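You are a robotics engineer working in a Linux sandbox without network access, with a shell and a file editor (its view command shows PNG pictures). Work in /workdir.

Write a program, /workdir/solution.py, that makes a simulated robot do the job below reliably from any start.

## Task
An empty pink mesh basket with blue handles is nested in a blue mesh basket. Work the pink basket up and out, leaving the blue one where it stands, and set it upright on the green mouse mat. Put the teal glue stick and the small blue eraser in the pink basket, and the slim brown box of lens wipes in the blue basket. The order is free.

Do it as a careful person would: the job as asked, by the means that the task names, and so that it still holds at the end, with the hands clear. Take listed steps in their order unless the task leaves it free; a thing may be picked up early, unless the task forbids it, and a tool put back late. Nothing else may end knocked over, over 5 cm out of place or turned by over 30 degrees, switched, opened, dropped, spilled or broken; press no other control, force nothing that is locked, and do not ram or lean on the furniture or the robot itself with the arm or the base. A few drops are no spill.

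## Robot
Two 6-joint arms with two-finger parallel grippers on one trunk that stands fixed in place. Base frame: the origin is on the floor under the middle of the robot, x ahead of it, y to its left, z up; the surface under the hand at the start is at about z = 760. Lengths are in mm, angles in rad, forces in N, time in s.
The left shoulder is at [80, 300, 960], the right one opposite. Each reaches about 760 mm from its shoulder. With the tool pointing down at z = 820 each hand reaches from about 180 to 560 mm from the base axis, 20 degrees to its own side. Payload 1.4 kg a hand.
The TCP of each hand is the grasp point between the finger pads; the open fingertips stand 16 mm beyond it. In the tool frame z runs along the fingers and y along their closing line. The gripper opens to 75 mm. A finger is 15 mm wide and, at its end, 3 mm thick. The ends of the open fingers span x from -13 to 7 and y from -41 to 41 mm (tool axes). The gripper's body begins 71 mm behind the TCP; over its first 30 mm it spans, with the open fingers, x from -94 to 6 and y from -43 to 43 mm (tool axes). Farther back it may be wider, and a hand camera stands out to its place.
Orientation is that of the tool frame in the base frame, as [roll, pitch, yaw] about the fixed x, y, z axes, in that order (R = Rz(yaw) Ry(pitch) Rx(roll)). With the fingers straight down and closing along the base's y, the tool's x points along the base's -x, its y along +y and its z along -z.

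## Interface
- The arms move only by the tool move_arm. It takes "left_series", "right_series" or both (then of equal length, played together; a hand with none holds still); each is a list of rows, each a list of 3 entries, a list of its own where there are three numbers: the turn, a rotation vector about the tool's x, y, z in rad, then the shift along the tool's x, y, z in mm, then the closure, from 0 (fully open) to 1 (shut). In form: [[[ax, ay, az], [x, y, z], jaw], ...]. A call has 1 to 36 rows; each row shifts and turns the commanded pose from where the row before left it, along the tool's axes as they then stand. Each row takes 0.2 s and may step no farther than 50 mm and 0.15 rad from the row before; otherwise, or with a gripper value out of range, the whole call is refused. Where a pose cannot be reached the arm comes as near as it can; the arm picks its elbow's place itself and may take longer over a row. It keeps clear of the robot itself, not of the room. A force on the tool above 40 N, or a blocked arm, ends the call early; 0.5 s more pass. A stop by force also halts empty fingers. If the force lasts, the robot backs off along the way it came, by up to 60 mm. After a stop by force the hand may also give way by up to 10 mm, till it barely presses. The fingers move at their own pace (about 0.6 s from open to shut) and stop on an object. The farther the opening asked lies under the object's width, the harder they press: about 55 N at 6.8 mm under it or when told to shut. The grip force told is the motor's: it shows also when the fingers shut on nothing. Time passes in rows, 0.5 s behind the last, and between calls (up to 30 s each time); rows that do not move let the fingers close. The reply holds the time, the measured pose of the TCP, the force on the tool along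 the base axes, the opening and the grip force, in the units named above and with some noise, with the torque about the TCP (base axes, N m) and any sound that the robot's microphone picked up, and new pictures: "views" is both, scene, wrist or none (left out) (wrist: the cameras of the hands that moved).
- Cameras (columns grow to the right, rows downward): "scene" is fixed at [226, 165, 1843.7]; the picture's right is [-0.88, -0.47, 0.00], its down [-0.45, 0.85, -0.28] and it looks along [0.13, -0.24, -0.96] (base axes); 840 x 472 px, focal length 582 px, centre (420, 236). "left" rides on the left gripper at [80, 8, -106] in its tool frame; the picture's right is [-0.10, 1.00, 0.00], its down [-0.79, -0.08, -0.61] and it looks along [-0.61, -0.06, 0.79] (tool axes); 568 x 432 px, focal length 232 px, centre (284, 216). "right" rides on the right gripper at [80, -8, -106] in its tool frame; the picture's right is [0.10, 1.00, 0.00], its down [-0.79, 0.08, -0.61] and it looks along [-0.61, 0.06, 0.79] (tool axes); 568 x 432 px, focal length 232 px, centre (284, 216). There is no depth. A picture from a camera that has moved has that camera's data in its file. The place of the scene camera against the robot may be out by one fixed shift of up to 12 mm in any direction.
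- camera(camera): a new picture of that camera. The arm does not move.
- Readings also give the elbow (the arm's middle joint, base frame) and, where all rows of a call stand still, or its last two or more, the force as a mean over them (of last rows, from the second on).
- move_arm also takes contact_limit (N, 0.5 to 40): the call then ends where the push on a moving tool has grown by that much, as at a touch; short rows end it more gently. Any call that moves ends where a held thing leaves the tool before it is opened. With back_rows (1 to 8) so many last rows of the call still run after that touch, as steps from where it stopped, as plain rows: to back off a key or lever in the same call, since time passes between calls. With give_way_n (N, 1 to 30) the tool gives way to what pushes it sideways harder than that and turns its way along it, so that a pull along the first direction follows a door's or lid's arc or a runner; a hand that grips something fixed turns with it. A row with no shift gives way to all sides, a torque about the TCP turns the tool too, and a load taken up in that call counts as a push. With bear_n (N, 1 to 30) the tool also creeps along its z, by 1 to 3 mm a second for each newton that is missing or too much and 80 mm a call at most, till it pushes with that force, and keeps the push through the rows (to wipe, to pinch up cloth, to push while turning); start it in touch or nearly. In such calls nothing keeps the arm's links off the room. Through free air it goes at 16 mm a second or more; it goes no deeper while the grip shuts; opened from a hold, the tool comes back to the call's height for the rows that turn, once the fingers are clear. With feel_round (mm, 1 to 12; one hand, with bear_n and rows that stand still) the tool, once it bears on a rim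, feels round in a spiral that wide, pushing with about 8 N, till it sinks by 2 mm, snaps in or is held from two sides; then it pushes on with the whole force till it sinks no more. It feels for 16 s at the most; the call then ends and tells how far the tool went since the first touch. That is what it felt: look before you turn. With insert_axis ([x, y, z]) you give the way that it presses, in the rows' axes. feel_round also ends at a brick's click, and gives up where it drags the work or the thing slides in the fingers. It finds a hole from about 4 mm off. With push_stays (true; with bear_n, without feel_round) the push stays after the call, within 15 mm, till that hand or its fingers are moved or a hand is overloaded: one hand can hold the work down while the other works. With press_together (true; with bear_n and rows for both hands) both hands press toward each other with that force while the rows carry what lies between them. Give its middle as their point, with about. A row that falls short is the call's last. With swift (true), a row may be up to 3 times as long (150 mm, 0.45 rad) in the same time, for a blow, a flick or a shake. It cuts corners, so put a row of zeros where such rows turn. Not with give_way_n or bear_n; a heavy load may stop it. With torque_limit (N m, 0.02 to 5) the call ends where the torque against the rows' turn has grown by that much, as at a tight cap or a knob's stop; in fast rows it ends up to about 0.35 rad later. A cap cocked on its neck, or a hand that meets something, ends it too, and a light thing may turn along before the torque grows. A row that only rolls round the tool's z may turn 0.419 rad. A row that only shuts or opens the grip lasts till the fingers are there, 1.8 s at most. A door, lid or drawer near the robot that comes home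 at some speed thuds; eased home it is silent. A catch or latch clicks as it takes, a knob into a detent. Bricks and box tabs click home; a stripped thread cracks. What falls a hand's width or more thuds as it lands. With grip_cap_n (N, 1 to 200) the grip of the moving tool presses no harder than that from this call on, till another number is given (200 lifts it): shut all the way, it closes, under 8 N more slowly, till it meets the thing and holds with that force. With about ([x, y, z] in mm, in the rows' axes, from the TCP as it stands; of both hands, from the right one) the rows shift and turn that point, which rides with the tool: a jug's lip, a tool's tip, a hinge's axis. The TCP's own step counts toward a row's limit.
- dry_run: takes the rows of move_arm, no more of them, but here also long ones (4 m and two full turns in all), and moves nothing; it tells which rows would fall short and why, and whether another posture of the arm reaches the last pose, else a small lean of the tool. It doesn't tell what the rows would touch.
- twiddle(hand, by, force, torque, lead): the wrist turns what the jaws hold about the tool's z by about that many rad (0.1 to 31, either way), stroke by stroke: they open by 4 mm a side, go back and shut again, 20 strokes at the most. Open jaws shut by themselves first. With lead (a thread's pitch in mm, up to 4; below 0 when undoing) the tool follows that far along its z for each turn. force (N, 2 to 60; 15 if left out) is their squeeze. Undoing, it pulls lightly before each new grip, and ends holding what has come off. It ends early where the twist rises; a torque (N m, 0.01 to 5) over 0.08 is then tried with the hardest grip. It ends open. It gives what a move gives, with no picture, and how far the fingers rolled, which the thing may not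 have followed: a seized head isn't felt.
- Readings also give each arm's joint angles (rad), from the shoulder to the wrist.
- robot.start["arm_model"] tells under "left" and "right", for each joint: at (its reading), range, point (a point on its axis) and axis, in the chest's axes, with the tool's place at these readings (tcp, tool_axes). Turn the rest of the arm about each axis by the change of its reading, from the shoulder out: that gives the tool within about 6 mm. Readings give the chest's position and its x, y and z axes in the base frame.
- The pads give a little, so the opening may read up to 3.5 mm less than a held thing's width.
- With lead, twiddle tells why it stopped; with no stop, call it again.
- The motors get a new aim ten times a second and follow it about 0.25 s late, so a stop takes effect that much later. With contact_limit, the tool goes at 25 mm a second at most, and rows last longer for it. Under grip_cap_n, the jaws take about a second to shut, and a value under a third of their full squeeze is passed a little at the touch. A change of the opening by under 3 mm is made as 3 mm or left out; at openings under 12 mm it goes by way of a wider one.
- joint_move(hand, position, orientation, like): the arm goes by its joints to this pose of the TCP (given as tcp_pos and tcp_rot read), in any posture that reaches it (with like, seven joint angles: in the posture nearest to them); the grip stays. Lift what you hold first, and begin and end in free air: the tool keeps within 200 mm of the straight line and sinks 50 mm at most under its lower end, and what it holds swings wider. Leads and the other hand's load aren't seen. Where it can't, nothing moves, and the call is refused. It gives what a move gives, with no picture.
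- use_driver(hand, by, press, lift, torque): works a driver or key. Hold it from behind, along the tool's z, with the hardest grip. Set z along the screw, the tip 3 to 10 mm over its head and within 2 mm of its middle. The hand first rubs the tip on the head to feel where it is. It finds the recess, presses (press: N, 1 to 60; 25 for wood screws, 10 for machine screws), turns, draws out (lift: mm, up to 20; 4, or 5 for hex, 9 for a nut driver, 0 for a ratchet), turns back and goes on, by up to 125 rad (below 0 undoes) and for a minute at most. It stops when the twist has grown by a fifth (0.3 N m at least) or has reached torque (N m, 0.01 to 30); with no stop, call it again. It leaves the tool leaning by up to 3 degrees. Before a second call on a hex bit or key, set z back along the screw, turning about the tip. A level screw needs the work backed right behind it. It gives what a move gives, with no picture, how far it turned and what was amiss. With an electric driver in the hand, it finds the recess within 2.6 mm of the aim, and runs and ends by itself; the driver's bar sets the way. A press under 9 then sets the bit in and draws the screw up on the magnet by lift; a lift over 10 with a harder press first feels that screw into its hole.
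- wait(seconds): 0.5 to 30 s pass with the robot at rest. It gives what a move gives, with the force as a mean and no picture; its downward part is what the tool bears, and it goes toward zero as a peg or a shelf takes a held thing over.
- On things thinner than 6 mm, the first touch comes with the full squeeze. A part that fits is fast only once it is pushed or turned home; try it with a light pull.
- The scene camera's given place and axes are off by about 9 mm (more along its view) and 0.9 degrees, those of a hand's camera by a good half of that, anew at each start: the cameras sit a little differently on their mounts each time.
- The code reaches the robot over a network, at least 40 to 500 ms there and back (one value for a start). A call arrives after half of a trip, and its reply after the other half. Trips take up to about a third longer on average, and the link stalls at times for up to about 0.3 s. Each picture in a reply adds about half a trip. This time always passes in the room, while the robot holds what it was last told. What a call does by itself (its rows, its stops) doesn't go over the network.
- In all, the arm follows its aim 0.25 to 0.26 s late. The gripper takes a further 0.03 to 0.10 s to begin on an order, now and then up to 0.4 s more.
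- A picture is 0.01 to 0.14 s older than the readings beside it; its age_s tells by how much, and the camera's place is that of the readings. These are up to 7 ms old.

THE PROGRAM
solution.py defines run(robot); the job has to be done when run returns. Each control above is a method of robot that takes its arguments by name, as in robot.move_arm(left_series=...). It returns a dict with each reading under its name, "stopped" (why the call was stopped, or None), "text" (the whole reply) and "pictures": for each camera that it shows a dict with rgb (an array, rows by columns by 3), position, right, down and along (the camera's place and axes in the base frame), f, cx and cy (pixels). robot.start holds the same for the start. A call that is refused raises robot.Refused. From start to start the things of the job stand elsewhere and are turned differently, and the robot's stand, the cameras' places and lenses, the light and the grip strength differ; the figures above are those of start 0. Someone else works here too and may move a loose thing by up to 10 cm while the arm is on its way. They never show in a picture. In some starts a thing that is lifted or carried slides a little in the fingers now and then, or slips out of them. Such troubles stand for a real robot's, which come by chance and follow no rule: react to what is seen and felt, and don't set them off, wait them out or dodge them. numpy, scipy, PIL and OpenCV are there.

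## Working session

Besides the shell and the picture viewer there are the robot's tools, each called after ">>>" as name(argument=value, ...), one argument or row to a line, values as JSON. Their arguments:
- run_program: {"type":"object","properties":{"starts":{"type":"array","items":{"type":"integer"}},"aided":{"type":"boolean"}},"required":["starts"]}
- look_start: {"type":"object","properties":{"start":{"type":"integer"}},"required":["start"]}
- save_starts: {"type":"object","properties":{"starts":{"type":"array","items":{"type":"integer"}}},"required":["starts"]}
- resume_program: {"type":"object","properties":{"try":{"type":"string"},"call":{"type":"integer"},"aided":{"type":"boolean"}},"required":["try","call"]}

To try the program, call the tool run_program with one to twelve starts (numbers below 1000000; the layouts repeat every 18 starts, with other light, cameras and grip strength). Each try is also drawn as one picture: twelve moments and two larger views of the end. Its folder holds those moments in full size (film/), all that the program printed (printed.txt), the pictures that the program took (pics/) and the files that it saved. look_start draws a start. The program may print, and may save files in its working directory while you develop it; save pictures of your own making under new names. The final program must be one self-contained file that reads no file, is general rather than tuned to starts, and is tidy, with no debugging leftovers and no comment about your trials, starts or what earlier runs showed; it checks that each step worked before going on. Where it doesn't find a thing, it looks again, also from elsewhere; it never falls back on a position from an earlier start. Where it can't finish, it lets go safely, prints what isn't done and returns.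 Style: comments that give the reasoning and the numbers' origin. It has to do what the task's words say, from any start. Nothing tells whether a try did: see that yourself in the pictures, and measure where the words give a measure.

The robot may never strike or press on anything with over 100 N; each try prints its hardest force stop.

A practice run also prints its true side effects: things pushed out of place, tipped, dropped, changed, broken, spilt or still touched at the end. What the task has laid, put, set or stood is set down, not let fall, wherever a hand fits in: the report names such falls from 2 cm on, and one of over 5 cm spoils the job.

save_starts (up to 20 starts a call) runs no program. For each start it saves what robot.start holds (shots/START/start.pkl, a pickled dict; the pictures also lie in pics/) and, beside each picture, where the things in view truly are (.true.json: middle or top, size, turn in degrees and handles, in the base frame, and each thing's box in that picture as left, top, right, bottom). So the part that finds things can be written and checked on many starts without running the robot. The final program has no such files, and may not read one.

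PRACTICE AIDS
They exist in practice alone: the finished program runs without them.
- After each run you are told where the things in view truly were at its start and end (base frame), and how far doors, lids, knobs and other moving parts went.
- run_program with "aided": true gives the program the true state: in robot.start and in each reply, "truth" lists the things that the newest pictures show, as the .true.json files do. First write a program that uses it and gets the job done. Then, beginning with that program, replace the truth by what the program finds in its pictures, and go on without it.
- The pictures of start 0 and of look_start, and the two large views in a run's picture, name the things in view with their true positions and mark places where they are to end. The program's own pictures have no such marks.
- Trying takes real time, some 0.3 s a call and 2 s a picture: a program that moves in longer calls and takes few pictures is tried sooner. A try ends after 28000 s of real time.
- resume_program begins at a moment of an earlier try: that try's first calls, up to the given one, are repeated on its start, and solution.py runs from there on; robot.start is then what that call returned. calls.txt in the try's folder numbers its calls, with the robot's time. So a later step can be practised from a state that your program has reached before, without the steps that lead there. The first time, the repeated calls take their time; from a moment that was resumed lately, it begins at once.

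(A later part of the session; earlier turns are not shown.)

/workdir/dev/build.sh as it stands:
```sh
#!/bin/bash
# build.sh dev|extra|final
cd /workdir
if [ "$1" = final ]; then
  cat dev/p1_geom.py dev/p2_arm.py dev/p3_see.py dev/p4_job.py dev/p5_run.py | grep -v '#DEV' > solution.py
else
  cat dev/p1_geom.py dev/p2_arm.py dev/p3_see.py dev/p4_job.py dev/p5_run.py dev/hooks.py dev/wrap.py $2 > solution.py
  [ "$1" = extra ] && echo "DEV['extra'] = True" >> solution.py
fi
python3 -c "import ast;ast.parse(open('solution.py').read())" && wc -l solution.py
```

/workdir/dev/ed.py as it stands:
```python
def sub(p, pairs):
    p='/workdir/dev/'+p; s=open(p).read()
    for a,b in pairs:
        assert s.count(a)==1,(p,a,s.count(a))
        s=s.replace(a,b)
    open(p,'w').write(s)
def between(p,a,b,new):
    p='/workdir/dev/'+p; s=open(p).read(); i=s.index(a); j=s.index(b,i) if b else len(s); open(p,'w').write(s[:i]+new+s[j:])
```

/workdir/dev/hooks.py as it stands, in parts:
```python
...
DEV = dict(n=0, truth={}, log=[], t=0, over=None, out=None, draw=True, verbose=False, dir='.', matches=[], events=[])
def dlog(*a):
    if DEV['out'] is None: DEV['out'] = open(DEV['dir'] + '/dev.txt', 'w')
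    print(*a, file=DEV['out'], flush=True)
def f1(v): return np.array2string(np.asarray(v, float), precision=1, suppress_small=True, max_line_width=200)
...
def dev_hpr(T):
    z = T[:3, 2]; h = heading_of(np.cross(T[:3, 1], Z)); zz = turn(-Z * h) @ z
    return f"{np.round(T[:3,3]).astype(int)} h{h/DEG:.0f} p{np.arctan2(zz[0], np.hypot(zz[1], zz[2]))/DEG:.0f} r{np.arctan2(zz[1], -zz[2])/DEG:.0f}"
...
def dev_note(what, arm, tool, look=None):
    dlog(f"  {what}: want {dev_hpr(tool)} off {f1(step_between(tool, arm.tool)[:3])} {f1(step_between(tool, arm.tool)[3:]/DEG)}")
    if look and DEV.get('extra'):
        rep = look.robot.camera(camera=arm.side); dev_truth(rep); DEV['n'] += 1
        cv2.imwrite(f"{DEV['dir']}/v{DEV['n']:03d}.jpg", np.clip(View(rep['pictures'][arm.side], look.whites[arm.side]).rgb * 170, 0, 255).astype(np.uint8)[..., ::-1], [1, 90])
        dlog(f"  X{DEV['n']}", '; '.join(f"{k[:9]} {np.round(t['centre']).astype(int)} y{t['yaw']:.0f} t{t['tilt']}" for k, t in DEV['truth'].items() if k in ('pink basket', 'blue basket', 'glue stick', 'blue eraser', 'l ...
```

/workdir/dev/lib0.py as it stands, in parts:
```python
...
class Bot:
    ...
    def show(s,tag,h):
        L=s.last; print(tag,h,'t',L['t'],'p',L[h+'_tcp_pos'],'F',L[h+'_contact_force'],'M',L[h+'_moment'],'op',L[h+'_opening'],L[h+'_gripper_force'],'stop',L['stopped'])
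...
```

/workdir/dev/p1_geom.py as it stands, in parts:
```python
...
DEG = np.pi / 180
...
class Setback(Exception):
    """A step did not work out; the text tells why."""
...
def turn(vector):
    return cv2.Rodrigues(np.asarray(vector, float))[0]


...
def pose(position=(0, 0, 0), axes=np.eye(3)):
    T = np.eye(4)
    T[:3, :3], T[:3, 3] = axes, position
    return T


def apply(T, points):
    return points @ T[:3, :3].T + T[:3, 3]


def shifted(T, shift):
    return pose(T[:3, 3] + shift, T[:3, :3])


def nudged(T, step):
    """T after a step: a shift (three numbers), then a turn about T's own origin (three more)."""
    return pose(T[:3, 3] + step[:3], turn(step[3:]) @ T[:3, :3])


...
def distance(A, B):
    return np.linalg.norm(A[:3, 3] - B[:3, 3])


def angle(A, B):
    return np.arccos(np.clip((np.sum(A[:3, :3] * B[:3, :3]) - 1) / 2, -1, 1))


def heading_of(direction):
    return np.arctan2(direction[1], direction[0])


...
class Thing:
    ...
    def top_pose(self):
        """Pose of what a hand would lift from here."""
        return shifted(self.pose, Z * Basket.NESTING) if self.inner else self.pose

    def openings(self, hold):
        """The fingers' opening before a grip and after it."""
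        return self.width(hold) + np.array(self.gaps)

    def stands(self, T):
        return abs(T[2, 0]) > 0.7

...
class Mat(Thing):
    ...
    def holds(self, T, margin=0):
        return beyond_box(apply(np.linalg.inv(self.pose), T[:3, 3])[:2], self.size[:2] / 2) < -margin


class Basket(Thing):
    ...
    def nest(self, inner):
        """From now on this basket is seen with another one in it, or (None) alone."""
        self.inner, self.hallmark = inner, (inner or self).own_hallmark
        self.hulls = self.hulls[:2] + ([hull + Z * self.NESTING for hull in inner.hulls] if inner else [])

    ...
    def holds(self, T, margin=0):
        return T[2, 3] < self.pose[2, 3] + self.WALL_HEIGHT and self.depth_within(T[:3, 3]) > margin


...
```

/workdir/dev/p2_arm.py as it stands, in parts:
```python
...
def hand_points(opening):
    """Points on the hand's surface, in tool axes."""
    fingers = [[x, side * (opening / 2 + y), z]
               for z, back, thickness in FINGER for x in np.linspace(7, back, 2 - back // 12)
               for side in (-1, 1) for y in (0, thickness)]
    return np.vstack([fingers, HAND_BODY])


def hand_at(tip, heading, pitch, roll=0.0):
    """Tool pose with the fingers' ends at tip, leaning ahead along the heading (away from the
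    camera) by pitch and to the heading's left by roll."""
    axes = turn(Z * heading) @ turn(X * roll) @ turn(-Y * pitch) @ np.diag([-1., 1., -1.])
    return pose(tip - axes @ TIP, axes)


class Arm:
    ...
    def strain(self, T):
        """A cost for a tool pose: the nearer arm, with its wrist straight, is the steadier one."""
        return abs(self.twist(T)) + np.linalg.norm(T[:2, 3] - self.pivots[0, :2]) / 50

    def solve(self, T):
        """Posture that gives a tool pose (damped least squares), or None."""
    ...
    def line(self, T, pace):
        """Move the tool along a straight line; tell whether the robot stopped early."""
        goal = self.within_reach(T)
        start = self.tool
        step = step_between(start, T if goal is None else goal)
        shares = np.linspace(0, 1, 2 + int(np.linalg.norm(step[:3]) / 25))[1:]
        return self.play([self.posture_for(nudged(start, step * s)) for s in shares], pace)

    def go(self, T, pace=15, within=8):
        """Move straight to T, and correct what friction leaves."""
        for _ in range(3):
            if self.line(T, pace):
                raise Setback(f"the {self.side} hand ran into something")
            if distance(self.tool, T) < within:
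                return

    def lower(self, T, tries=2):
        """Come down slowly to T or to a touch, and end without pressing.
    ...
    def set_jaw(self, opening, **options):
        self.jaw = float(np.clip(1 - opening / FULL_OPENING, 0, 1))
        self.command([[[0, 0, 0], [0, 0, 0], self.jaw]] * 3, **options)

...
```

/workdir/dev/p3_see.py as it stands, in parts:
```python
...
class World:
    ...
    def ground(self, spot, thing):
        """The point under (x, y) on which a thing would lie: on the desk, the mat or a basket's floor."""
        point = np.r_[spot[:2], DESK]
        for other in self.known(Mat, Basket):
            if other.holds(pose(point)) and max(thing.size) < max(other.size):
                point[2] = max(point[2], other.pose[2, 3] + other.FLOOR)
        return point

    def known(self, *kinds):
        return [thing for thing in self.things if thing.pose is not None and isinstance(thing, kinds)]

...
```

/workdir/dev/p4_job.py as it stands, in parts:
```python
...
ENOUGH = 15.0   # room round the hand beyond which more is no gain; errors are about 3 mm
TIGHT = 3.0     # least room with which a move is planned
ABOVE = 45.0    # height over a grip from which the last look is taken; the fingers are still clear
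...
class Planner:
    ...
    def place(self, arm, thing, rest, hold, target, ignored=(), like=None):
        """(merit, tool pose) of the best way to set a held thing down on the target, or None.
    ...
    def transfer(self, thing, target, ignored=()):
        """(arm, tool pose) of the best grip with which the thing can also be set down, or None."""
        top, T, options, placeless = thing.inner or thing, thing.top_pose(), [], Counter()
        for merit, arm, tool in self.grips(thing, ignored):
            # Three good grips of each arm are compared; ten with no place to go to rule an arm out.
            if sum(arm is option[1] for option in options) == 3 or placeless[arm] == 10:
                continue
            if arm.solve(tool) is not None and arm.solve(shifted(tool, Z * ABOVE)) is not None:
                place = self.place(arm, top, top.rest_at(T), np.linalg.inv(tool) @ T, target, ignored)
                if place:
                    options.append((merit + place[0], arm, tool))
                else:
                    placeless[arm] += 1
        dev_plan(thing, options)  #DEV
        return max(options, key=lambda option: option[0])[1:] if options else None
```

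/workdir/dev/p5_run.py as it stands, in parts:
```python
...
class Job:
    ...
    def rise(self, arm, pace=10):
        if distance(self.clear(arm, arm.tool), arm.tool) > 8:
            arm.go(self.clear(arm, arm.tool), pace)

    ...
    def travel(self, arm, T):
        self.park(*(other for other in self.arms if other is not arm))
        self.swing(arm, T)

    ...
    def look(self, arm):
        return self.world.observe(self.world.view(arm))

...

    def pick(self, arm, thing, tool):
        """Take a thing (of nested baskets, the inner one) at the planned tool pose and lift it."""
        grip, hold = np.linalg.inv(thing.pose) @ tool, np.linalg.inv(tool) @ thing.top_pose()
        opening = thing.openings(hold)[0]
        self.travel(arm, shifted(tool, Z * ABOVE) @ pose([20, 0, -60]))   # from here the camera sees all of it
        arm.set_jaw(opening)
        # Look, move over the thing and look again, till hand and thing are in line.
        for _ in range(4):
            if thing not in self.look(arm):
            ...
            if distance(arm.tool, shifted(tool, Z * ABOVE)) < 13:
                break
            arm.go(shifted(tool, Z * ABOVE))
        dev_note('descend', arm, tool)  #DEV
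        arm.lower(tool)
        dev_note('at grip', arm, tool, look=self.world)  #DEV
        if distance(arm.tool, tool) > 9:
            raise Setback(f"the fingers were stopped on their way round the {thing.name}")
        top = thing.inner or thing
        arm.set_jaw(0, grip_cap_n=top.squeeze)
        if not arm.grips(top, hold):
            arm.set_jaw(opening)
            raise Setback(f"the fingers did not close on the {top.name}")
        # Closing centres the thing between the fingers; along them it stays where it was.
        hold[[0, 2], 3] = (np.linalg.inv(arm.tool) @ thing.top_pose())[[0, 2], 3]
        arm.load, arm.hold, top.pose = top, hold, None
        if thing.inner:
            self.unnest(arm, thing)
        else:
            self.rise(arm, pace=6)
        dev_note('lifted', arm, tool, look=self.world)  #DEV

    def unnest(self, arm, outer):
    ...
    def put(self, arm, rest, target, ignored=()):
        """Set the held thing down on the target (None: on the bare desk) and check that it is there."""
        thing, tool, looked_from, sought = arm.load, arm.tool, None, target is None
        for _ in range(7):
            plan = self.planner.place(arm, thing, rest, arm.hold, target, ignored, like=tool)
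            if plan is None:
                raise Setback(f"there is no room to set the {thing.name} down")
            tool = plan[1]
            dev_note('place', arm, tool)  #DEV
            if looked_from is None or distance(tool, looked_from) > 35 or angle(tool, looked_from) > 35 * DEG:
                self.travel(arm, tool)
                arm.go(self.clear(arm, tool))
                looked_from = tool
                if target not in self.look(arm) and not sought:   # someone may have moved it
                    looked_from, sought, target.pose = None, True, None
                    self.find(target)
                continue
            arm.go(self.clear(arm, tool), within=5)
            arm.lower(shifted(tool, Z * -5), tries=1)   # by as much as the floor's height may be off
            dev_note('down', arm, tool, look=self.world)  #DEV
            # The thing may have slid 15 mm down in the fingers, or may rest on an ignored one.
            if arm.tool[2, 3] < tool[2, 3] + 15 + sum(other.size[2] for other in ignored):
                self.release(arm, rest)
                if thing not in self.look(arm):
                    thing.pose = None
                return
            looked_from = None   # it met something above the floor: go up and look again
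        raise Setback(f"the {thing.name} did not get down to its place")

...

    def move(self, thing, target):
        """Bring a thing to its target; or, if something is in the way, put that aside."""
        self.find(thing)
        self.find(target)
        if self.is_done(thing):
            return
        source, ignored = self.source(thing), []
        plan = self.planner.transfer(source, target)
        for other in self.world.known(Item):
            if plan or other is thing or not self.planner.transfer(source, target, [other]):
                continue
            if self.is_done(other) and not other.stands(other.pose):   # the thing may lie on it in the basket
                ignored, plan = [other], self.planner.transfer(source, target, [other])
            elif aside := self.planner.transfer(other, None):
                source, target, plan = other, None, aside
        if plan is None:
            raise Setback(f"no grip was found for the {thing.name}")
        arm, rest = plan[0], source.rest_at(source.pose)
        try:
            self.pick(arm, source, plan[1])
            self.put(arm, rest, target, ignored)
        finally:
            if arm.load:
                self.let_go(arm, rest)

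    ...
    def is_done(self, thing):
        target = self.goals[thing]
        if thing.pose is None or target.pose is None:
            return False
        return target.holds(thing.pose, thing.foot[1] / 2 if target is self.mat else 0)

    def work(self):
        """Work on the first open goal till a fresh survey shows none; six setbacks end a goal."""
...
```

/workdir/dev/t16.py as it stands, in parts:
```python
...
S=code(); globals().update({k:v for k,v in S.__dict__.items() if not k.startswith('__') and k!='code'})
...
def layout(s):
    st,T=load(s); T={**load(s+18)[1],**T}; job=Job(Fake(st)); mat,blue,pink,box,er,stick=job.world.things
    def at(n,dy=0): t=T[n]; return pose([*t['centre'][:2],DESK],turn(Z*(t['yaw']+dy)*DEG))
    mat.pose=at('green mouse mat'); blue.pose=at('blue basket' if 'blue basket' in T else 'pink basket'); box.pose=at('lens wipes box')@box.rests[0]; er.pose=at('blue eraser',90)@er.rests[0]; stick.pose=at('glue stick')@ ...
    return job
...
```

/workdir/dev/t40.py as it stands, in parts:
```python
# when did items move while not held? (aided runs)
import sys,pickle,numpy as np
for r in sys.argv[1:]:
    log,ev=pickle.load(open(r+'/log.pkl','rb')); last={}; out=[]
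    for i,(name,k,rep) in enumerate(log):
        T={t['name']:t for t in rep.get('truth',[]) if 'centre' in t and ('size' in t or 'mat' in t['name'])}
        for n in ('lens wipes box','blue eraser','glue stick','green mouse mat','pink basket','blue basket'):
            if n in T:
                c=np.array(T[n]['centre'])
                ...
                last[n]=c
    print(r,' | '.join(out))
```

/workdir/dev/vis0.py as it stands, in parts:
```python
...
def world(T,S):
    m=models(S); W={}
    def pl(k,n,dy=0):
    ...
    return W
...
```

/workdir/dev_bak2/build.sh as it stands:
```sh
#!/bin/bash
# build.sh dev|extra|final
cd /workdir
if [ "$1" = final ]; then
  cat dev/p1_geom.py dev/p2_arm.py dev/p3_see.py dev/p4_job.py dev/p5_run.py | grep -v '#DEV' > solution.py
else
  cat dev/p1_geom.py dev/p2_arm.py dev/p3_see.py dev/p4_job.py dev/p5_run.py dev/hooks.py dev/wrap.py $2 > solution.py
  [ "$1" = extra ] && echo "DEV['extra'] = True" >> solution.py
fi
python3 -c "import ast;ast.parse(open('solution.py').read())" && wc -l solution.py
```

View /workdir/pics/v.png

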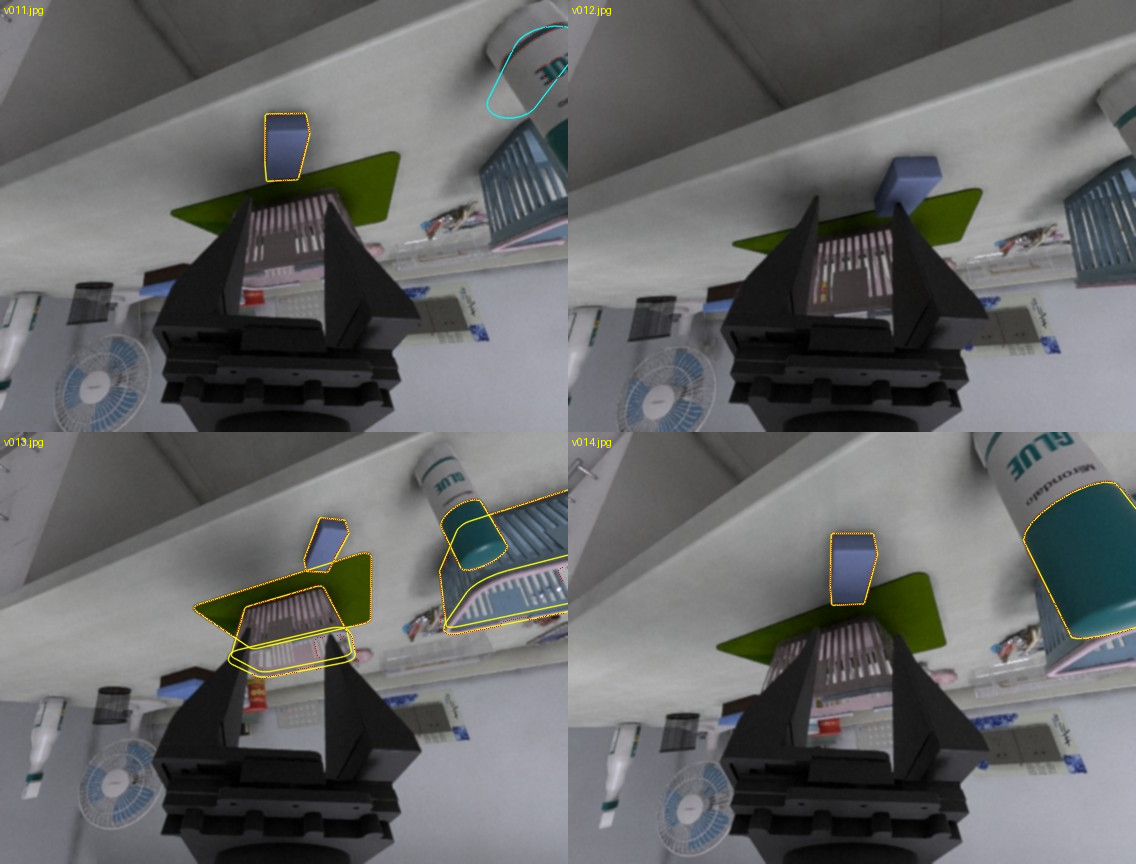

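```bash
cd /workdir
rm -rf dev_bak3; cp -r dev dev_bak3; cat dev/ed.py; cd dev; cat > e4.py <<'E'
from ed import sub, between
sub('p4_job.py', [('''        return max(options, key=lambda option: option[0])[1:] if options else None
''', '''        return max(options, key=lambda option: option[0])[1:] if options else None

    def drag(self, thing, target):
        """(arm, tool pose, shift) that draws a lying thing to where it can be gripped, or None."""
        T, body = thing.pose, apply(thing.pose, thing.body)
        front = min(other.pose[0, 3] for other in self.world.known(Item, Basket))   # there is desk up to here
        shifts = []
        for way, length in product(range(0, 360, 30), (20, 45, 70)):
            shift = turn(Z * way * DEG) @ X * length
            rooms = self.world.room(body + np.linspace(0, shift, 6)[:, None], [thing])
            if T[0, 3] + shift[0] >= front and rooms.min() > min(rooms[0] - 1, ENOUGH):
                reach = min(np.linalg.norm((T[:3, 3] + shift - arm.pivots[0])[:2]) for arm in self.world.arms)
                shifts.append((min(rooms[-1], 70) - length / 4 - reach / 5, shift))
        # The shut hand is half as wide as the open one, and it may lean freely.
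        leans = list(product(range(0, 360, 30), (10, 25, 40), (0, -12, 12, -24, 24)))
        tools = [hand_at(np.r_[T[:2, 3], body[:, 2].max()], *np.array(lean) * DEG) for lean in leans]
        for _, shift in sorted(shifts, key=lambda option: -option[0])[:6]:
            thing.pose = shifted(T, shift)
            helps, thing.pose = self.transfer(thing, target), T
            rooms = np.min([self.room(tools, hand_points(0), [thing]),
                            self.room([shifted(tool, shift) for tool in tools], hand_points(0), [thing])], axis=0)
            options = [(min(room, ENOUGH) - abs(lean[2]) / 6 - arm.strain(tool), arm, tool)
                       for room, lean, tool in zip(rooms, leans, tools) for arm in self.world.arms
                       if helps and room > TIGHT]
            for _, arm, tool in sorted(options, key=lambda option: -option[0]):
                if all(arm.solve(shifted(tool, step)) is not None for step in (0, shift, Z * ABOVE)):
                    return arm, tool, shift
        return None
''')])
between('p5_run.py', '    def pick(self', "        top = thing.inner or thing\n", '''    def approach(self, arm, thing, tool, opening):
        """Bring the hand to the planned tool pose at a thing, following what the pictures show."""
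        relative = np.linalg.inv(thing.pose) @ tool
        self.travel(arm, shifted(tool, Z * ABOVE) @ pose([20, 0, -60]))   # from here the camera sees all of it
        arm.set_jaw(opening)
        # Look, move over the thing and look again, till hand and thing are in line.
        for _ in range(4):
            if thing not in self.look(arm):
                thing.pose = None
                raise Setback(f"the {thing.name} is not where it was")
            planned, tool = tool, thing.pose @ relative
            if distance(tool, planned) > 60 or angle(tool, planned) > 15 * DEG \\
                    or self.planner.room([tool], hand_points(opening), [thing])[0] < TIGHT - 2:
                raise Setback(f"things lie otherwise than planned round the {thing.name}")
            if distance(arm.tool, shifted(tool, Z * ABOVE)) < 13:
                break
            arm.go(shifted(tool, Z * ABOVE))
        dev_note('descend', arm, tool)  #DEV
        arm.lower(tool)
        dev_note('at grip', arm, tool, look=self.world)  #DEV
        if distance(arm.tool, tool) > 9:
            raise Setback(f"the fingers were stopped on their way to the {thing.name}")

    def drag(self, arm, thing, tool, shift):
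        """Slide a thing along with the shut fingers on its top; aiming 10 mm too low presses with 5 N."""
        self.approach(arm, thing, tool, 0)
        arm.line(shifted(arm.tool, Z * -10), 4)
        dev_note('pressed', arm, tool, look=self.world)  #DEV
        arm.line(shifted(arm.tool, shift), 5)
        dev_note('dragged', arm, shifted(tool, shift), look=self.world)  #DEV
        self.world.put(thing, shifted(thing.pose, shift))
        self.rise(arm)
        if thing not in self.look(arm):
            thing.pose = None

    def pick(self, arm, thing, tool):
        """Take a thing (of nested baskets, the inner one) at the planned tool pose and lift it."""
        hold = np.linalg.inv(tool) @ thing.top_pose()
        opening = thing.openings(hold)[0]
        self.approach(arm, thing, tool, opening)
''')
sub('p5_run.py', [('''        if plan is None:
            raise Setback(f"no grip was found for the {thing.name}")
''', '''        if plan is None:
            way = isinstance(thing, Item) and not thing.stands(thing.pose) and self.planner.drag(thing, target)
            if way:
                dlog('  DRAG', way[0].side, dev_hpr(way[1]), f1(way[2]))  #DEV
                self.drag(way[0], thing, *way[1:])
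            raise Setback(f"no grip was found for the {thing.name} where it lay")
'''), ("        dev_note('lifted', arm, tool, look=self.world)  #DEV\n", "        dev_note('lifted', arm, tool, look=self.world)  #DEV\n")])
E
python3 e4.py; sed -n '/def approach/,/def unnest/p' p5_run.py
```

```text
def sub(p, pairs):
    p='/workdir/dev/'+p; s=open(p).read()
    for a,b in pairs:
        assert s.count(a)==1,(p,a,s.count(a))
        s=s.replace(a,b)
    open(p,'w').write(s)
def between(p,a,b,new):
    p='/workdir/dev/'+p; s=open(p).read(); i=s.index(a); j=s.index(b,i) if b else len(s); open(p,'w').write(s[:i]+new+s[j:])
    def approach(self, arm, thing, tool, opening):
        """Bring the hand to the planned tool pose at a thing, following what the pictures show."""
        relative = np.linalg.inv(thing.pose) @ tool
        self.travel(arm, shifted(tool, Z * ABOVE) @ pose([20, 0, -60]))   # from here the camera sees all of it
        arm.set_jaw(opening)
        # Look, move over the thing and look again, till hand and thing are in line.
        for _ in range(4):
            if thing not in self.look(arm):
                thing.pose = None
                raise Setback(f"the {thing.name} is not where it was")
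            planned, tool = tool, thing.pose @ relative
            if distance(tool, planned) > 60 or angle(tool, planned) > 15 * DEG \
                    or self.planner.room([tool], hand_points(opening), [thing])[0] < TIGHT - 2:
                raise Setback(f"things lie otherwise than planned round the {thing.name}")
            if distance(arm.tool, shifted(tool, Z * ABOVE)) < 13:
                break
            arm.go(shifted(tool, Z * ABOVE))
        dev_note('descend', arm, tool)  #DEV
        arm.lower(tool)
        dev_note('at grip', arm, tool, look=self.world)  #DEV
        if distance(arm.tool, tool) > 9:
            raise Setback(f"the fingers were stopped on their way to the {thing.name}")

    def drag(self, arm, thing, tool, shift):
        """Slide a thing along with the shut fingers on its top; aiming 10 mm too low presses with 5 N."""
        self.approach(arm, thing, tool, 0)
        arm.line(shifted(arm.tool, Z * -10), 4)
        dev_note('pressed', arm, tool, look=self.world)  #DEV
        arm.line(shifted(arm.tool, shift), 5)
        dev_note('dragged', arm, shifted(tool, shift), look=self.world)  #DEV
        self.world.put(thing, shifted(thing.pose, shift))
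        self.rise(arm)
        if thing not in self.look(arm):
            thing.pose = None

    def pick(self, arm, thing, tool):
        """Take a thing (of nested baskets, the inner one) at the planned tool pose and lift it."""
        hold = np.linalg.inv(tool) @ thing.top_pose()
        opening = thing.openings(hold)[0]
        self.approach(arm, thing, tool, opening)
        top = thing.inner or thing
        arm.set_jaw(0, grip_cap_n=top.squeeze)
        if not arm.grips(top, hold):
            arm.set_jaw(opening)
            raise Setback(f"the fingers did not close on the {top.name}")
        # Closing centres the thing between the fingers; along them it stays where it was.
        hold[[0, 2], 3] = (np.linalg.inv(arm.tool) @ thing.top_pose())[[0, 2], 3]
        arm.load, arm.hold, top.pose = top, hold, None
        if thing.inner:
            self.unnest(arm, thing)
        else:
            self.rise(arm, pace=6)
        dev_note('lifted', arm, tool, look=self.world)  #DEV

    def unnest(self, arm, outer):
```

```bash
cd /workdir/dev && cat replay.py | head -30; cat > t41.py <<'E'
# logic-only Monte Carlo: perfect perception and execution, random displacements.  t41.py mode seed0 n
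from t16 import *
import t16
mode,seed0,n=sys.argv[1],int(sys.argv[2]),int(sys.argv[3])
def trial(seed):
    rng=np.random.default_rng(seed); s=seed%18; job=layout(s); w,P=job.world,job.planner; mat,blue,pink,box,er,stick=w.things; steps=[]; state={}
    victim={'move':[er,box,stick,er,box][seed//18%5],'lie':stick,'in':[er,box,stick][seed//18%3]}[mode]
    def footprint_room(t):
        pts=apply(t.pose,t.body); r=[]
        for o in w.known(Basket,Item):
            if o is t: continue
            q=pts.copy(); q[:,2]=o.pose[2,3]+(82 if isinstance(o,Basket) else 0); r.append(o.room(q).min() if not (isinstance(o,Basket) and o.holds(t.pose)) else -1)
        return min(r)
    def disturb(t):
        T=t.pose
        for _ in range(300):
            if mode=='move':
                t.pose=nudged(T,np.r_[turn(Z*rng.uniform(0,7))@X*rng.uniform(40,100),0,0,rng.normal()*.2]); t.pose[2,3]=w.ground(t.pose[:,3],t)[2]+t.rests[0][2,3]
                if footprint_room(t)>10 and t.pose[0,3]>320: break
            elif mode=='lie':
                t.pose=pose(w.ground(T[:2,3]+rng.normal(size=2)*45,t),turn(Z*rng.uniform(0,7)))@t.rests[1]
                if w.room(apply(t.pose,t.body),[t])>0 and t.pose[0,3]>320 and not pink.holds(t.pose) and not blue.holds(t.pose): break
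            else:
                b=pink if t is box else blue
                t.pose=pose(w.ground(b.pose[:2,3]+rng.normal(size=2)*25,t),turn(Z*rng.uniform(0,7)))@t.rests[1 if t is stick else 0]
                if w.room(apply(t.pose,t.body),[t])>-1 and b.holds(t.pose): break
        else: t.pose=T
        steps.append(f'<{t.name[:3]} {t.pose[:2,3].round()} y{heading_of(t.pose[:3,0])/DEG:.0f} room {w.room(apply(t.pose,t.body),[t]):.0f}>')
    def find(t):
        if t is victim and not state.get('d'): state['d']=1; disturb(t)
    def pick(arm,thing,tool):
        top=thing.inner or thing; arm.hold=np.linalg.inv(tool)@thing.top_pose(); arm.load=top; top.pose=None
        if thing.inner: thing.nest(None)
        state['tool']=tool
    def put(arm,rest,target,ignored=()):
        t=arm.load; p=P.place(arm,t,rest,arm.hold,target,ignored,like=state['tool']); T=p[1]@arm.hold; arm.load=None
        t.pose=pose(w.ground(T[:3,3],t),turn(Z*heading_of((T@np.linalg.inv(rest))[:3,0])))@rest
        steps.append(t.name[:3]+('' if target else '-aside')+('-on' if ignored else ''))
    def drag(arm,thing,tool,shift): thing.pose=shifted(thing.pose,shift); steps.append(f'DRAG{shift[:2].round()} {dev_hpr(tool).split("] ")[1]}')
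    job.find,job.pick,job.put,job.drag,job.survey=find,pick,put,drag,lambda:None
    S.__dict__['print']=lambda *a,**k:None
    t0=time.process_time(); job.work(); ok=all(job.is_done(t) for t in job.goals)
    print(seed,s,'OK' if ok else 'FAIL',' '.join(steps),f'{time.process_time()-t0:.0f}s',flush=True)
for seed in range(seed0,seed0+n): trial(seed)
E
export OMP_NUM_THREADS=1 OPENBLAS_NUM_THREADS=1; cd /workdir; dev/build.sh extra; cd dev; mkdir -p off; (timeout 560 python3 t41.py move 0 36 > off/mc_a.txt 2>&1 &); timeout 560 python3 t41.py move 54 36 > off/mc_b.txt 2>&1; sleep 5; cat off/mc_a.txt off/mc_b.txt | grep -v "OK pin <era[^>]*> era glu box [0-9]*s\|OK pin era glu <box[^>]*> box [0-9]*s"; cat off/mc_[ab].txt | wc -l
```

```text
"""Replay the pictures of recorded runs through the present perception code."""
import sys, os, pickle, types, glob
os.chdir('/workdir'); sys.path.insert(0, 'dev')
def code(extra=''):
    m = types.ModuleType('sol')
    src = ''.join(open(f'dev/{p}.py').read() for p in ('p1_geom', 'p2_arm', 'p3_see', 'p4_job', 'p5_run', 'hooks'))
    exec(compile(src + extra, 'sol', 'exec'), m.__dict__); return m
class Fake:
    Refused = RuntimeError
    def __init__(s, start): s.start = start
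    def camera(s, camera): return s.reply
def replay(run, S, out=None, draw=True, upto=999, each=None):
    log, events = pickle.load(open(f'{run}/log.pkl', 'rb'))
    d = out or f'off/{os.path.basename(run)}'; os.makedirs(d, exist_ok=True)
    S.DEV.update(n=0, dir=d, out=None, draw=draw, events=[])
    r = Fake(log[0][2]); job = S.Job(r); W = job.world
    by = {t.name: t for t in W.things}; arms = {a.side: a for a in W.arms}
    for e in events:
        for side, (read, q, opening, load, hold) in e['arms'].items():
            a = arms[side]; a.read, a.q, a.opening = read, q, opening
            if load and (a.load is not by[load]): a.hold = hold; by[load].pose = None
            a.load = by[load] if load else None
        if 'put' in e:
            a = arms[e['side']]; t = by[e['put']]; T = a.tool @ e['hold']; rest = t.rest_at(T)
            yaw = S.heading_of((T @ S.np.linalg.inv(rest))[:3, 0])
            S._put(W, t, S.pose(W.ground(T[:3, 3], t), S.turn(S.Z * yaw)) @ rest); continue
        if e['n'] > upto: break
        if bool(job.blue.inner) != e['nested']: job.blue.nest(job.pink if e['nested'] else None)
        r.reply = e['reply']; S.DEV['n'] = e['n'] - 1
        a = arms.get(e['side'])
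1375 solution.py
8 8 OK pin <era [ 376. -238.] y-96 room 29> DRAG[-45.   0.] h-60 p40 r12 era glu box 10s
11 11 FAIL pin <era [ 422. -198.] y-91 room 13> glu box 13s
63 9 OK pin <era [349. -45.] y-67 room 39> DRAG[ -0. -70.] h-30 p40 r0 era glu box 16s
72
```

>>> run_program(
  starts=[15],
  aided=true,
)

```text
start 15: the program ran to its end; ended at 222 s after 109 calls; force stops 0; side effects: none; picture: runs/012_start15/film.png
truly, at the start (base frame, mm): pink basket middle [540.0, 50.0, 839.0], turned -90.0 degrees; green mouse mat top [559.0, -237.0, 762.0], turned -88.0 degrees; glue stick middle [448.0, -46.0, 808.0], turned 1.0 degrees; pink basket top [540.0, 50.0, 803.0], turned -90.0 degrees; blue eraser middle [432.0, -243.0, 768.0], turned 144.0 degrees; lens wipes box middle [472.0, 235.0, 768.0], turned -154.0 degrees; blue basket top [540.0, 50.0, 763.0], turned -90.0 degrees; pink basket left handle middle [540.0, 111.0, 881.0], turned to -0.0 degrees (shut 0.0, open 100.0); green mouse mat middle [590.0, -230.0, 761.0], turned -90.0 degrees; blue basket left handle middle [540.0, 111.0, 842.0], turned to -0.0 degrees (shut 0.0, open 100.0); blue basket middle [540.0, 50.0, 799.0], turned -90.0 degrees; pink basket right handle middle [540.0, -11.0, 881.0], turned to -0.0 degrees (shut 0.0, open 100.0); blue basket right handle middle [540.0, -11.0, 842.0], turned to -0.0 degrees (shut 0.0, open 100.0); blue butterfly claw hair clip jaw middle [735.0, 322.0, 781.0], turned to -0.0 degrees (shut 0.0, open 52.0); blue butterfly claw hair clip middle [735.0, 322.0, 767.0], turned -115.0 degrees; blue bow hair clip middle [724.0, 174.0, 767.0], turned -32.0 degrees
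truly, at the end (base frame, mm): pink basket middle [571.0, -227.0, 802.0], turned -90.0 degrees; green mouse mat top [559.0, -237.0, 762.0], turned -88.0 degrees; glue stick middle [561.0, -210.0, 814.0], turned -5.0 degrees; pink basket top [571.0, -227.0, 765.0], turned -90.0 degrees; blue eraser middle [573.0, -250.0, 773.0], turned 89.0 degrees; lens wipes box middle [540.0, 45.0, 771.0], turned 89.0 degrees; blue basket top [538.0, 47.0, 763.0], turned -90.0 degrees
truly, parts that move: pink basket left handle turns from 0 (shut) to 100 (open) degrees: -0 at the start, -0 to -0 on the way, -0 at the end; blue basket left handle turns from 0 (shut) to 100 (open) degrees: -0 at the start, -0 to -0 on the way, -0 at the end; pink basket right handle turns from 0 (shut) to 100 (open) degrees: -0 at the start, -0 to -0 on the way, -0 at the end; blue basket right handle turns from 0 (shut) to 100 (open) degrees: -0 at the start, -0 to -0 on the way, -0 at the end; blue butterfly claw hair clip jaw turns from 0 (shut) to 52 (open) degrees: -0 at the start, -0 to -0 on the way, -0 at the end; black claw hair clip jaw turns from 0 (shut) to 52 (open) degrees: -0 at the start, -0 to -0 on the way, -0 at the end; cream spotted bow hair clip jaw turns from 0 (shut) to 24 (open) degrees: -0 at the start, -0 to -0 on the way, -0 at the end; pink plush hair clip jaw turns from 0 (shut) to 24 (open) degrees: -0 at the start, -0 to -0 on the way, -0 at the end
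```

```bash
cd /workdir && sed -n '/MOVE box/,$p' runs/012_start15/dev.txt; cat dev/off/mc_a.txt | head -20
```

```text
MOVE box of lens wipes
  PLAN box of lens wipes 0.2 l [466 238 780] h24 p22 r0 | -1.8 l [468 239 780] h24 p15 r-0
  [160s #80] r 28r  tool [ 197.2 -596.5  937. ] open 38.1 F [2.4, -0.5, -0.3]  
  [165s #81] l 22r  tool [429.8 224.6 897. ] open 75.0 F [2.9, -1.1, 2.6]  
  [166s #82] l 3r  tool [429.4 224.2 896.7] open 57.9 F [-1.7, 0.7, 1.6]  
  V24 left: blue q0.78/0.7 e[-3 1 0]-1d; box  q0.74/1.0 e[1 3 0]-1d 
  [170s #84] l 10r  tool [468.4 233.5 827.1] open 57.9 F [-3.9, 1.2, 0.2]  
  V25 left: blue q0.92/0.6 e[-3 1 0]-1d; box  q0.82/0.9 e[0 3 0]-1d 
  descend: want [466 235 780] h25 p22 r-0 off [ 2.1 -5.3 47.7] [ 0.2 -0.4 -0.2]
  [172s #86] l 8r  tool [465.3 235.8 802.4] open 57.9 F [-0.2, -1.0, 1.8]  
  [174s #87] l 7r  tool [467.5 235.6 781.1] open 57.9 F [0.4, 0.2, 1.5]  
  at grip: want [466 235 780] h25 p22 r-0 off [1.1 0.1 0.6] [-0.1  0.1  0.2]
  X26 pink bask [ 571 -227  802] y-90 t0; glue stic [ 561 -210  814] y-5 t0; blue eras [ 573 -250  773] y89 t0; lens wipe [472 235 768] y-154 t0; blue bask [538  47 800] y-90 t0 
  [177s #89] l 3r g tool [466.6 235.6 779.4] open 35.1 F [0.3, 0.9, 1.4]  
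  [183s #90] l 28r  tool [466.3 235.2 900.4] open 35.1 F [-0.2, -1.0, -3.3]  
  lifted: want [466 238 780] h24 p22 r0 off [ -0.1  -3.  120. ] [-0.1  0.   1.2]
  X27 pink bask [ 571 -227  802] y-90 t0; glue stic [ 561 -210  814] y-5 t0; blue eras [ 573 -250  773] y89 t0; lens wipe [471 235 888] y-154 t0; blue bask [538  47 800] y-90 t0 held e[1 3 1]-0d
  place: want [535  54 782] h-91 p22 r0 off [-69.1 181.  118. ] [ -0.1   0.2 116.1]
  [191s #92] l 36r  tool [534.4  55.1 904.5] open 35.1 F [-12.3, 5.8, -2.7]  
  [192s #93] l 2r  tool [537.3  53.7 903. ] open 35.1 F [1.8, 0.2, 1.1]  
    load box of lens wipes q 0.89 [ 2.1 -0.7  5.5] [-0.1 -0.3 -0. ] tilt 5 e[1 0 3]1d tilt4
  V28 left: blue q0.86/0.5 e[-2 1 0]-1d 
  place: want [536  54 788] h-91 p22 r-0 off [ -1.6   1.1 108.5] [-1.9 -3.4 -0. ]
  [194s #95] l 5r  tool [533.1  55.9 901.9] open 35.1 F [-2.8, 2.0, -2.0]  
  [195s #96] l 2r  tool [539.   54.2 910.7] open 35.1 F [6.6, -2.9, 2.3]  
  [198s #97] l 9r  tool [535.   54.8 876.5] open 35.1 F [-2.5, 1.0, -0.3]  
  [200s #98] l 9r  tool [535.6  53.7 836.3] open 35.1 F [-13.3, 6.2, -1.4]  
  [203s #99] l 11r  tool [535.   56.  797.9] open 35.1 F [5.3, -3.2, 0.7]  
  [205s #100] l 5r  tool [535.9  52.3 787.3] open 35.1 F [-2.3, 1.6, 0.5]  
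  [205s #101] l 1r  tool [537.   52.7 790.5] open 35.1 F [3.2, -1.8, 0.0]  
  down: want [536  54 788] h-91 p22 r-0 off [ 0.7 -1.5  2.1] [-0.1 -0.2 -0.2]
  X29 pink bask [ 571 -227  802] y-90 t0; glue stic [ 561 -210  814] y-5 t0; blue eras [ 573 -250  773] y89 t0; lens wipe [539  45 777] y89 t0; blue bask [538  47 800] y-90 t0 held e[-3 2 -3]0d
  [207s #103] l 3r  tool [535.   53.1 784.8] open 43.2 F [-3.0, 1.5, -0.5]  
  [211s #104] l 19r  tool [536.   50.5 907.6] open 43.2 F [2.8, -1.0, -1.3]  
  [213s #105] l 5r  tool [536.7  54.2 897.7] open 43.2 F [2.9, -1.6, 0.4]  
  V30 left: gree q0.99/0.3 [ 586 -231  760]; blue q0.86/0.5 e[-3 2 0]-1d; pink q0.80/0.4 e[-6 -3 0]-1d; box  q0.96/0.8 e[-3 2 0]-0d 
  [221s #107] l 36r  tool [213.8 595.1 935.6] open 43.2 F [0.3, 0.9, 0.1]  
  [222s #108] l 1r  tool [198.3 597.6 936.1] open 43.2 F [2.2, 4.8, 0.9]  
  V31 scene: gree q0.91/0.9 [ 585 -230  760]; blue q0.95/1.0 [535  49 760]; pink q0.93/1.0 e[-5 -1 0]-1d; box  q0.87/1.0 e[-1 2 0]-1d; eras q1.01/0.5 e[-4 0 0]-0d; glue q0.97/1.0 e[-4 1 0] 
END 221.9 cpu 13.738093169
0 0 OK pin <era [ 357. -246.] y147 room 34> era glu box 6s
1 1 OK pin <era [ 346. -344.] y-161 room 100> era glu box 5s
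2 2 OK pin <era [403. -35.] y-102 room 37> era glu box 4s
3 3 OK pin <era [ 380. -229.] y7 room 62> era glu box 5s
4 4 OK pin <era [ 404. -393.] y-168 room 57> era glu box 5s
5 5 OK pin <era [388. -75.] y31 room 22> era glu box 5s
6 6 OK pin <era [ 349. -389.] y-39 room 100> era glu box 5s
7 7 OK pin <era [ 342. -221.] y90 room 32> era glu box 6s
8 8 OK pin <era [ 376. -238.] y-96 room 29> DRAG[-45.   0.] h-60 p40 r12 era glu box 10s
9 9 OK pin <era [ 387. -116.] y-66 room 32> era glu box 7s
10 10 OK pin <era [ 392. -362.] y39 room 100> era glu box 5s
11 11 FAIL pin <era [ 422. -198.] y-91 room 13> glu box 13s
12 12 OK pin <era [353. -82.] y165 room 34> era glu box 10s
13 13 OK pin <era [ 378. -151.] y161 room 57> era glu box 10s
14 14 OK pin <era [ 354. -106.] y105 room 28> era glu box 10s
15 15 OK pin <era [ 444. -331.] y-142 room 59> era glu box 6s
16 16 OK pin <era [ 354. -171.] y-136 room 88> era glu box 10s
17 17 OK pin <era [ 366. -259.] y-73 room 40> era glu box 5s
18 0 OK pin era glu <box [427. 253.] y-63 room 100> box 8s
19 1 OK pin era glu <box [405. 385.] y-95 room 100> box 5s
```

```bash
cd /workdir/dev && export OMP_NUM_THREADS=1 OPENBLAS_NUM_THREADS=1; sed -i 's/if footprint_room(t)>10 and t.pose\[0,3\]>320: break/if 8<footprint_room(t)<30 and t.pose[0,3]>320: break/; s/^    print(seed,s/    if not ok: steps.append(str({t.name[:4]:t.pose[:2,3].round().tolist() for t in w.things}))\n    print(seed,s/' t41.py; (timeout 560 python3 t41.py move 0 36 > off/mc_a.txt 2>&1 &); timeout 560 python3 t41.py move 54 36 > off/mc_b.txt 2>&1; sleep 20; cat off/mc_a.txt off/mc_b.txt | grep -v "OK pin <era[^>]*> era glu box [0-9]*s\|OK pin era glu <box[^>]*> box [0-9]*s"; cat off/mc_[ab].txt | wc -l
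```

```text
6 6 OK pin <era [ 497. -348.] y-20 room 30> DRAG[-61. -35.] h-90 p10 r-0 era glu box 7s
8 8 OK pin <era [ 376. -238.] y-96 room 29> DRAG[-45.   0.] h-60 p40 r12 era glu box 11s
11 11 FAIL pin <era [ 422. -198.] y-91 room 13> glu box {'gree': [540.0, -230.0], 'blue': [490.0, 50.0], 'pink': [516.0, -230.0], 'box ': [490.0, 50.0], 'eras': [422.0, -198.0], 'glue': [516.0, -230.0]} 14s
13 13 OK pin <era [ 375. -109.] y172 room 21> glu-aside era glu box 13s
17 17 OK pin <era [ 382. -215.] y-86 room 11> glu-aside era glu box 14s
24 6 OK pin era glu <box [384.  84.] y-95 room 37> DRAG[ 0. 45.] h-60 p40 r0 box 6s
25 7 OK pin era glu <box [417. 125.] y-173 room 36> DRAG[ 0. 45.] h-30 p40 r0 box 7s
56 2 OK pin <era [ 368. -149.] y-98 room 36> DRAG[-39. -23.] h60 p40 r-12 era glu box 17s
60 6 OK pin <era [ 436. -332.] y-13 room 32> DRAG[-70.   0.] h0 p40 r12 era glu box 7s
62 8 OK pin <era [ 379. -209.] y-88 room 28> DRAG[-45.   0.] h60 p40 r-24 era glu box 4s
63 9 OK pin <era [349. -45.] y-67 room 39> DRAG[ -0. -70.] h-30 p40 r0 era glu box 17s
65 11 OK pin <era [ 420. -255.] y-111 room 29> DRAG[-35. -61.] h-90 p10 r12 era glu box 7s
70 16 OK pin <era [451. -70.] y-143 room 38> DRAG[-70.   0.] h30 p25 r-12 era glu box 16s
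78 6 OK pin era glu <box [396.  81.] y-89 room 25> DRAG[ 0. 70.] h-60 p40 r12 box 7s
79 7 OK pin era glu <box [407. 112.] y-174 room 25> DRAG[ 0. 45.] h-30 p40 r-12 box 7s
87 15 OK pin era glu <box [488. 164.] y-170 room 28> DRAG[ 0. 45.] h-30 p40 r-12 box 7s
72
```

```bash
cd /workdir/dev && cat > e5.py <<'E'
from ed import sub, between
between('p4_job.py', '    def drag(self', None, '''    def drag(self, thing, target, ignored=()):
        """(arm, tool pose, shift) that draws a lying thing to where it can be gripped, or None."""
        if isinstance(thing, Basket) or thing.stands(thing.pose):
            return None
        T, body, arms, ignored = thing.pose, apply(thing.pose, thing.body), self.world.arms, [thing, *ignored]
        front = min(other.pose[0, 3] for other in self.world.known(Item, Basket))   # the desk reaches this far
        shifts = []
        for way, length in product(range(0, 360, 30), (20, 45, 70)):
            shift = turn(Z * way * DEG) @ X * length
            rooms = self.world.room(body + np.linspace(0, shift, 6)[:, None], ignored)
            reach = min(np.linalg.norm((T[:3, 3] + shift - arm.pivots[0])[:2]) for arm in arms)
            if T[0, 3] + shift[0] >= front and rooms.min() > min(rooms[0] - 1, ENOUGH):
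                shifts.append((min(rooms[-1], 70) - length / 4 - reach / 5, shift))
        # Shut, the fingers are half as wide as round the thing, and they may lean freely.
        leans = np.array(list(product(range(0, 360, 30), (10, 25, 40), (0, -12, 12, -24, 24))))
        tools = [hand_at(np.r_[T[:2, 3], body[:, 2].max()], *lean * DEG) for lean in leans]
        for _, shift in sorted(shifts, key=lambda option: -option[0])[:6]:
            thing.pose = shifted(T, shift)
            helps, thing.pose = self.transfer(thing, target, ignored), T
            if not helps:
                continue
            rooms = self.room(tools, hand_points(0), ignored)
            rooms = np.minimum(rooms, self.room([shifted(tool, shift) for tool in tools], hand_points(0), ignored))
            options = [(min(room, ENOUGH) - abs(lean[2]) / 6 - arm.strain(tool), arm, tool)
                       for room, lean, tool in zip(rooms, leans, tools) for arm in arms if room > TIGHT]
            for _, arm, tool in sorted(options, key=lambda option: -option[0]):
                if all(arm.solve(shifted(tool, step)) is not None for step in (0, shift, Z * ABOVE)):
                    return arm, tool, shift
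        return None
''')
between('p5_run.py', '    def move(self', '        arm, rest = plan[0]', '''    def move(self, thing, target):
        """Bring a thing to its target. If the hand has no room for that, make room: draw the thing
        into the open, or put another one aside."""
        self.find(thing)
        self.find(target)
        if self.is_done(thing):
            return
        source, ignored, planner = self.source(thing), [], self.planner
        plan = planner.transfer(source, target)
        if not plan and (way := planner.drag(source, target)):
            dlog('  DRAG', way[0].side, dev_hpr(way[1]), f1(way[2]))  #DEV
            self.drag(thing, *way)
            raise Setback(f"the {thing.name} had to be drawn into the open")
        for other in self.world.known(Item):
            if plan or other is thing \\
                    or not (planner.transfer(source, target, [other]) or planner.drag(source, target, [other])):
                continue
            if self.is_done(other) and not other.stands(other.pose):   # the thing may lie on it in the basket
                ignored, plan = [other], planner.transfer(source, target, [other])
            elif aside := planner.transfer(other, None):
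                source, target, plan = other, None, aside
        if plan is None:
            raise Setback(f"no grip was found for the {thing.name}")
''')
sub('p5_run.py', [('def drag(self, arm, thing, tool, shift)', 'def drag(self, thing, arm, tool, shift)')])
E
python3 e5.py; sed -i 's/def drag(arm,thing,tool,shift)/def drag(thing,arm,tool,shift)/' t41.py; cat > x_drag.py <<'E'

_transfer = Planner.transfer
def forced(self, thing, target, ignored=()):
    if isinstance(thing, Item) and not isinstance(thing, Stick):
        first = DEV.setdefault('first', {}).setdefault(thing.name, thing.pose)
        if distance(first, thing.pose) < 25: return None
    return _transfer(self, thing, target, ignored)
Planner.transfer = forced
E
cd /workdir; dev/build.sh extra dev/x_drag.py; cd dev;  export OMP_NUM_THREADS=1 OPENBLAS_NUM_THREADS=1; python3 t41.py move 11 1
```

```text
1388 solution.py
11 11 FAIL pin <era [ 422. -198.] y-91 room 13> glu-aside glu box {'gree': [540.0, -230.0], 'blue': [490.0, 50.0], 'pink': [516.0, -230.0], 'box ': [490.0, 50.0], 'eras': [422.0, -198.0], 'glue': [516.0, -230.0]} 10s
```

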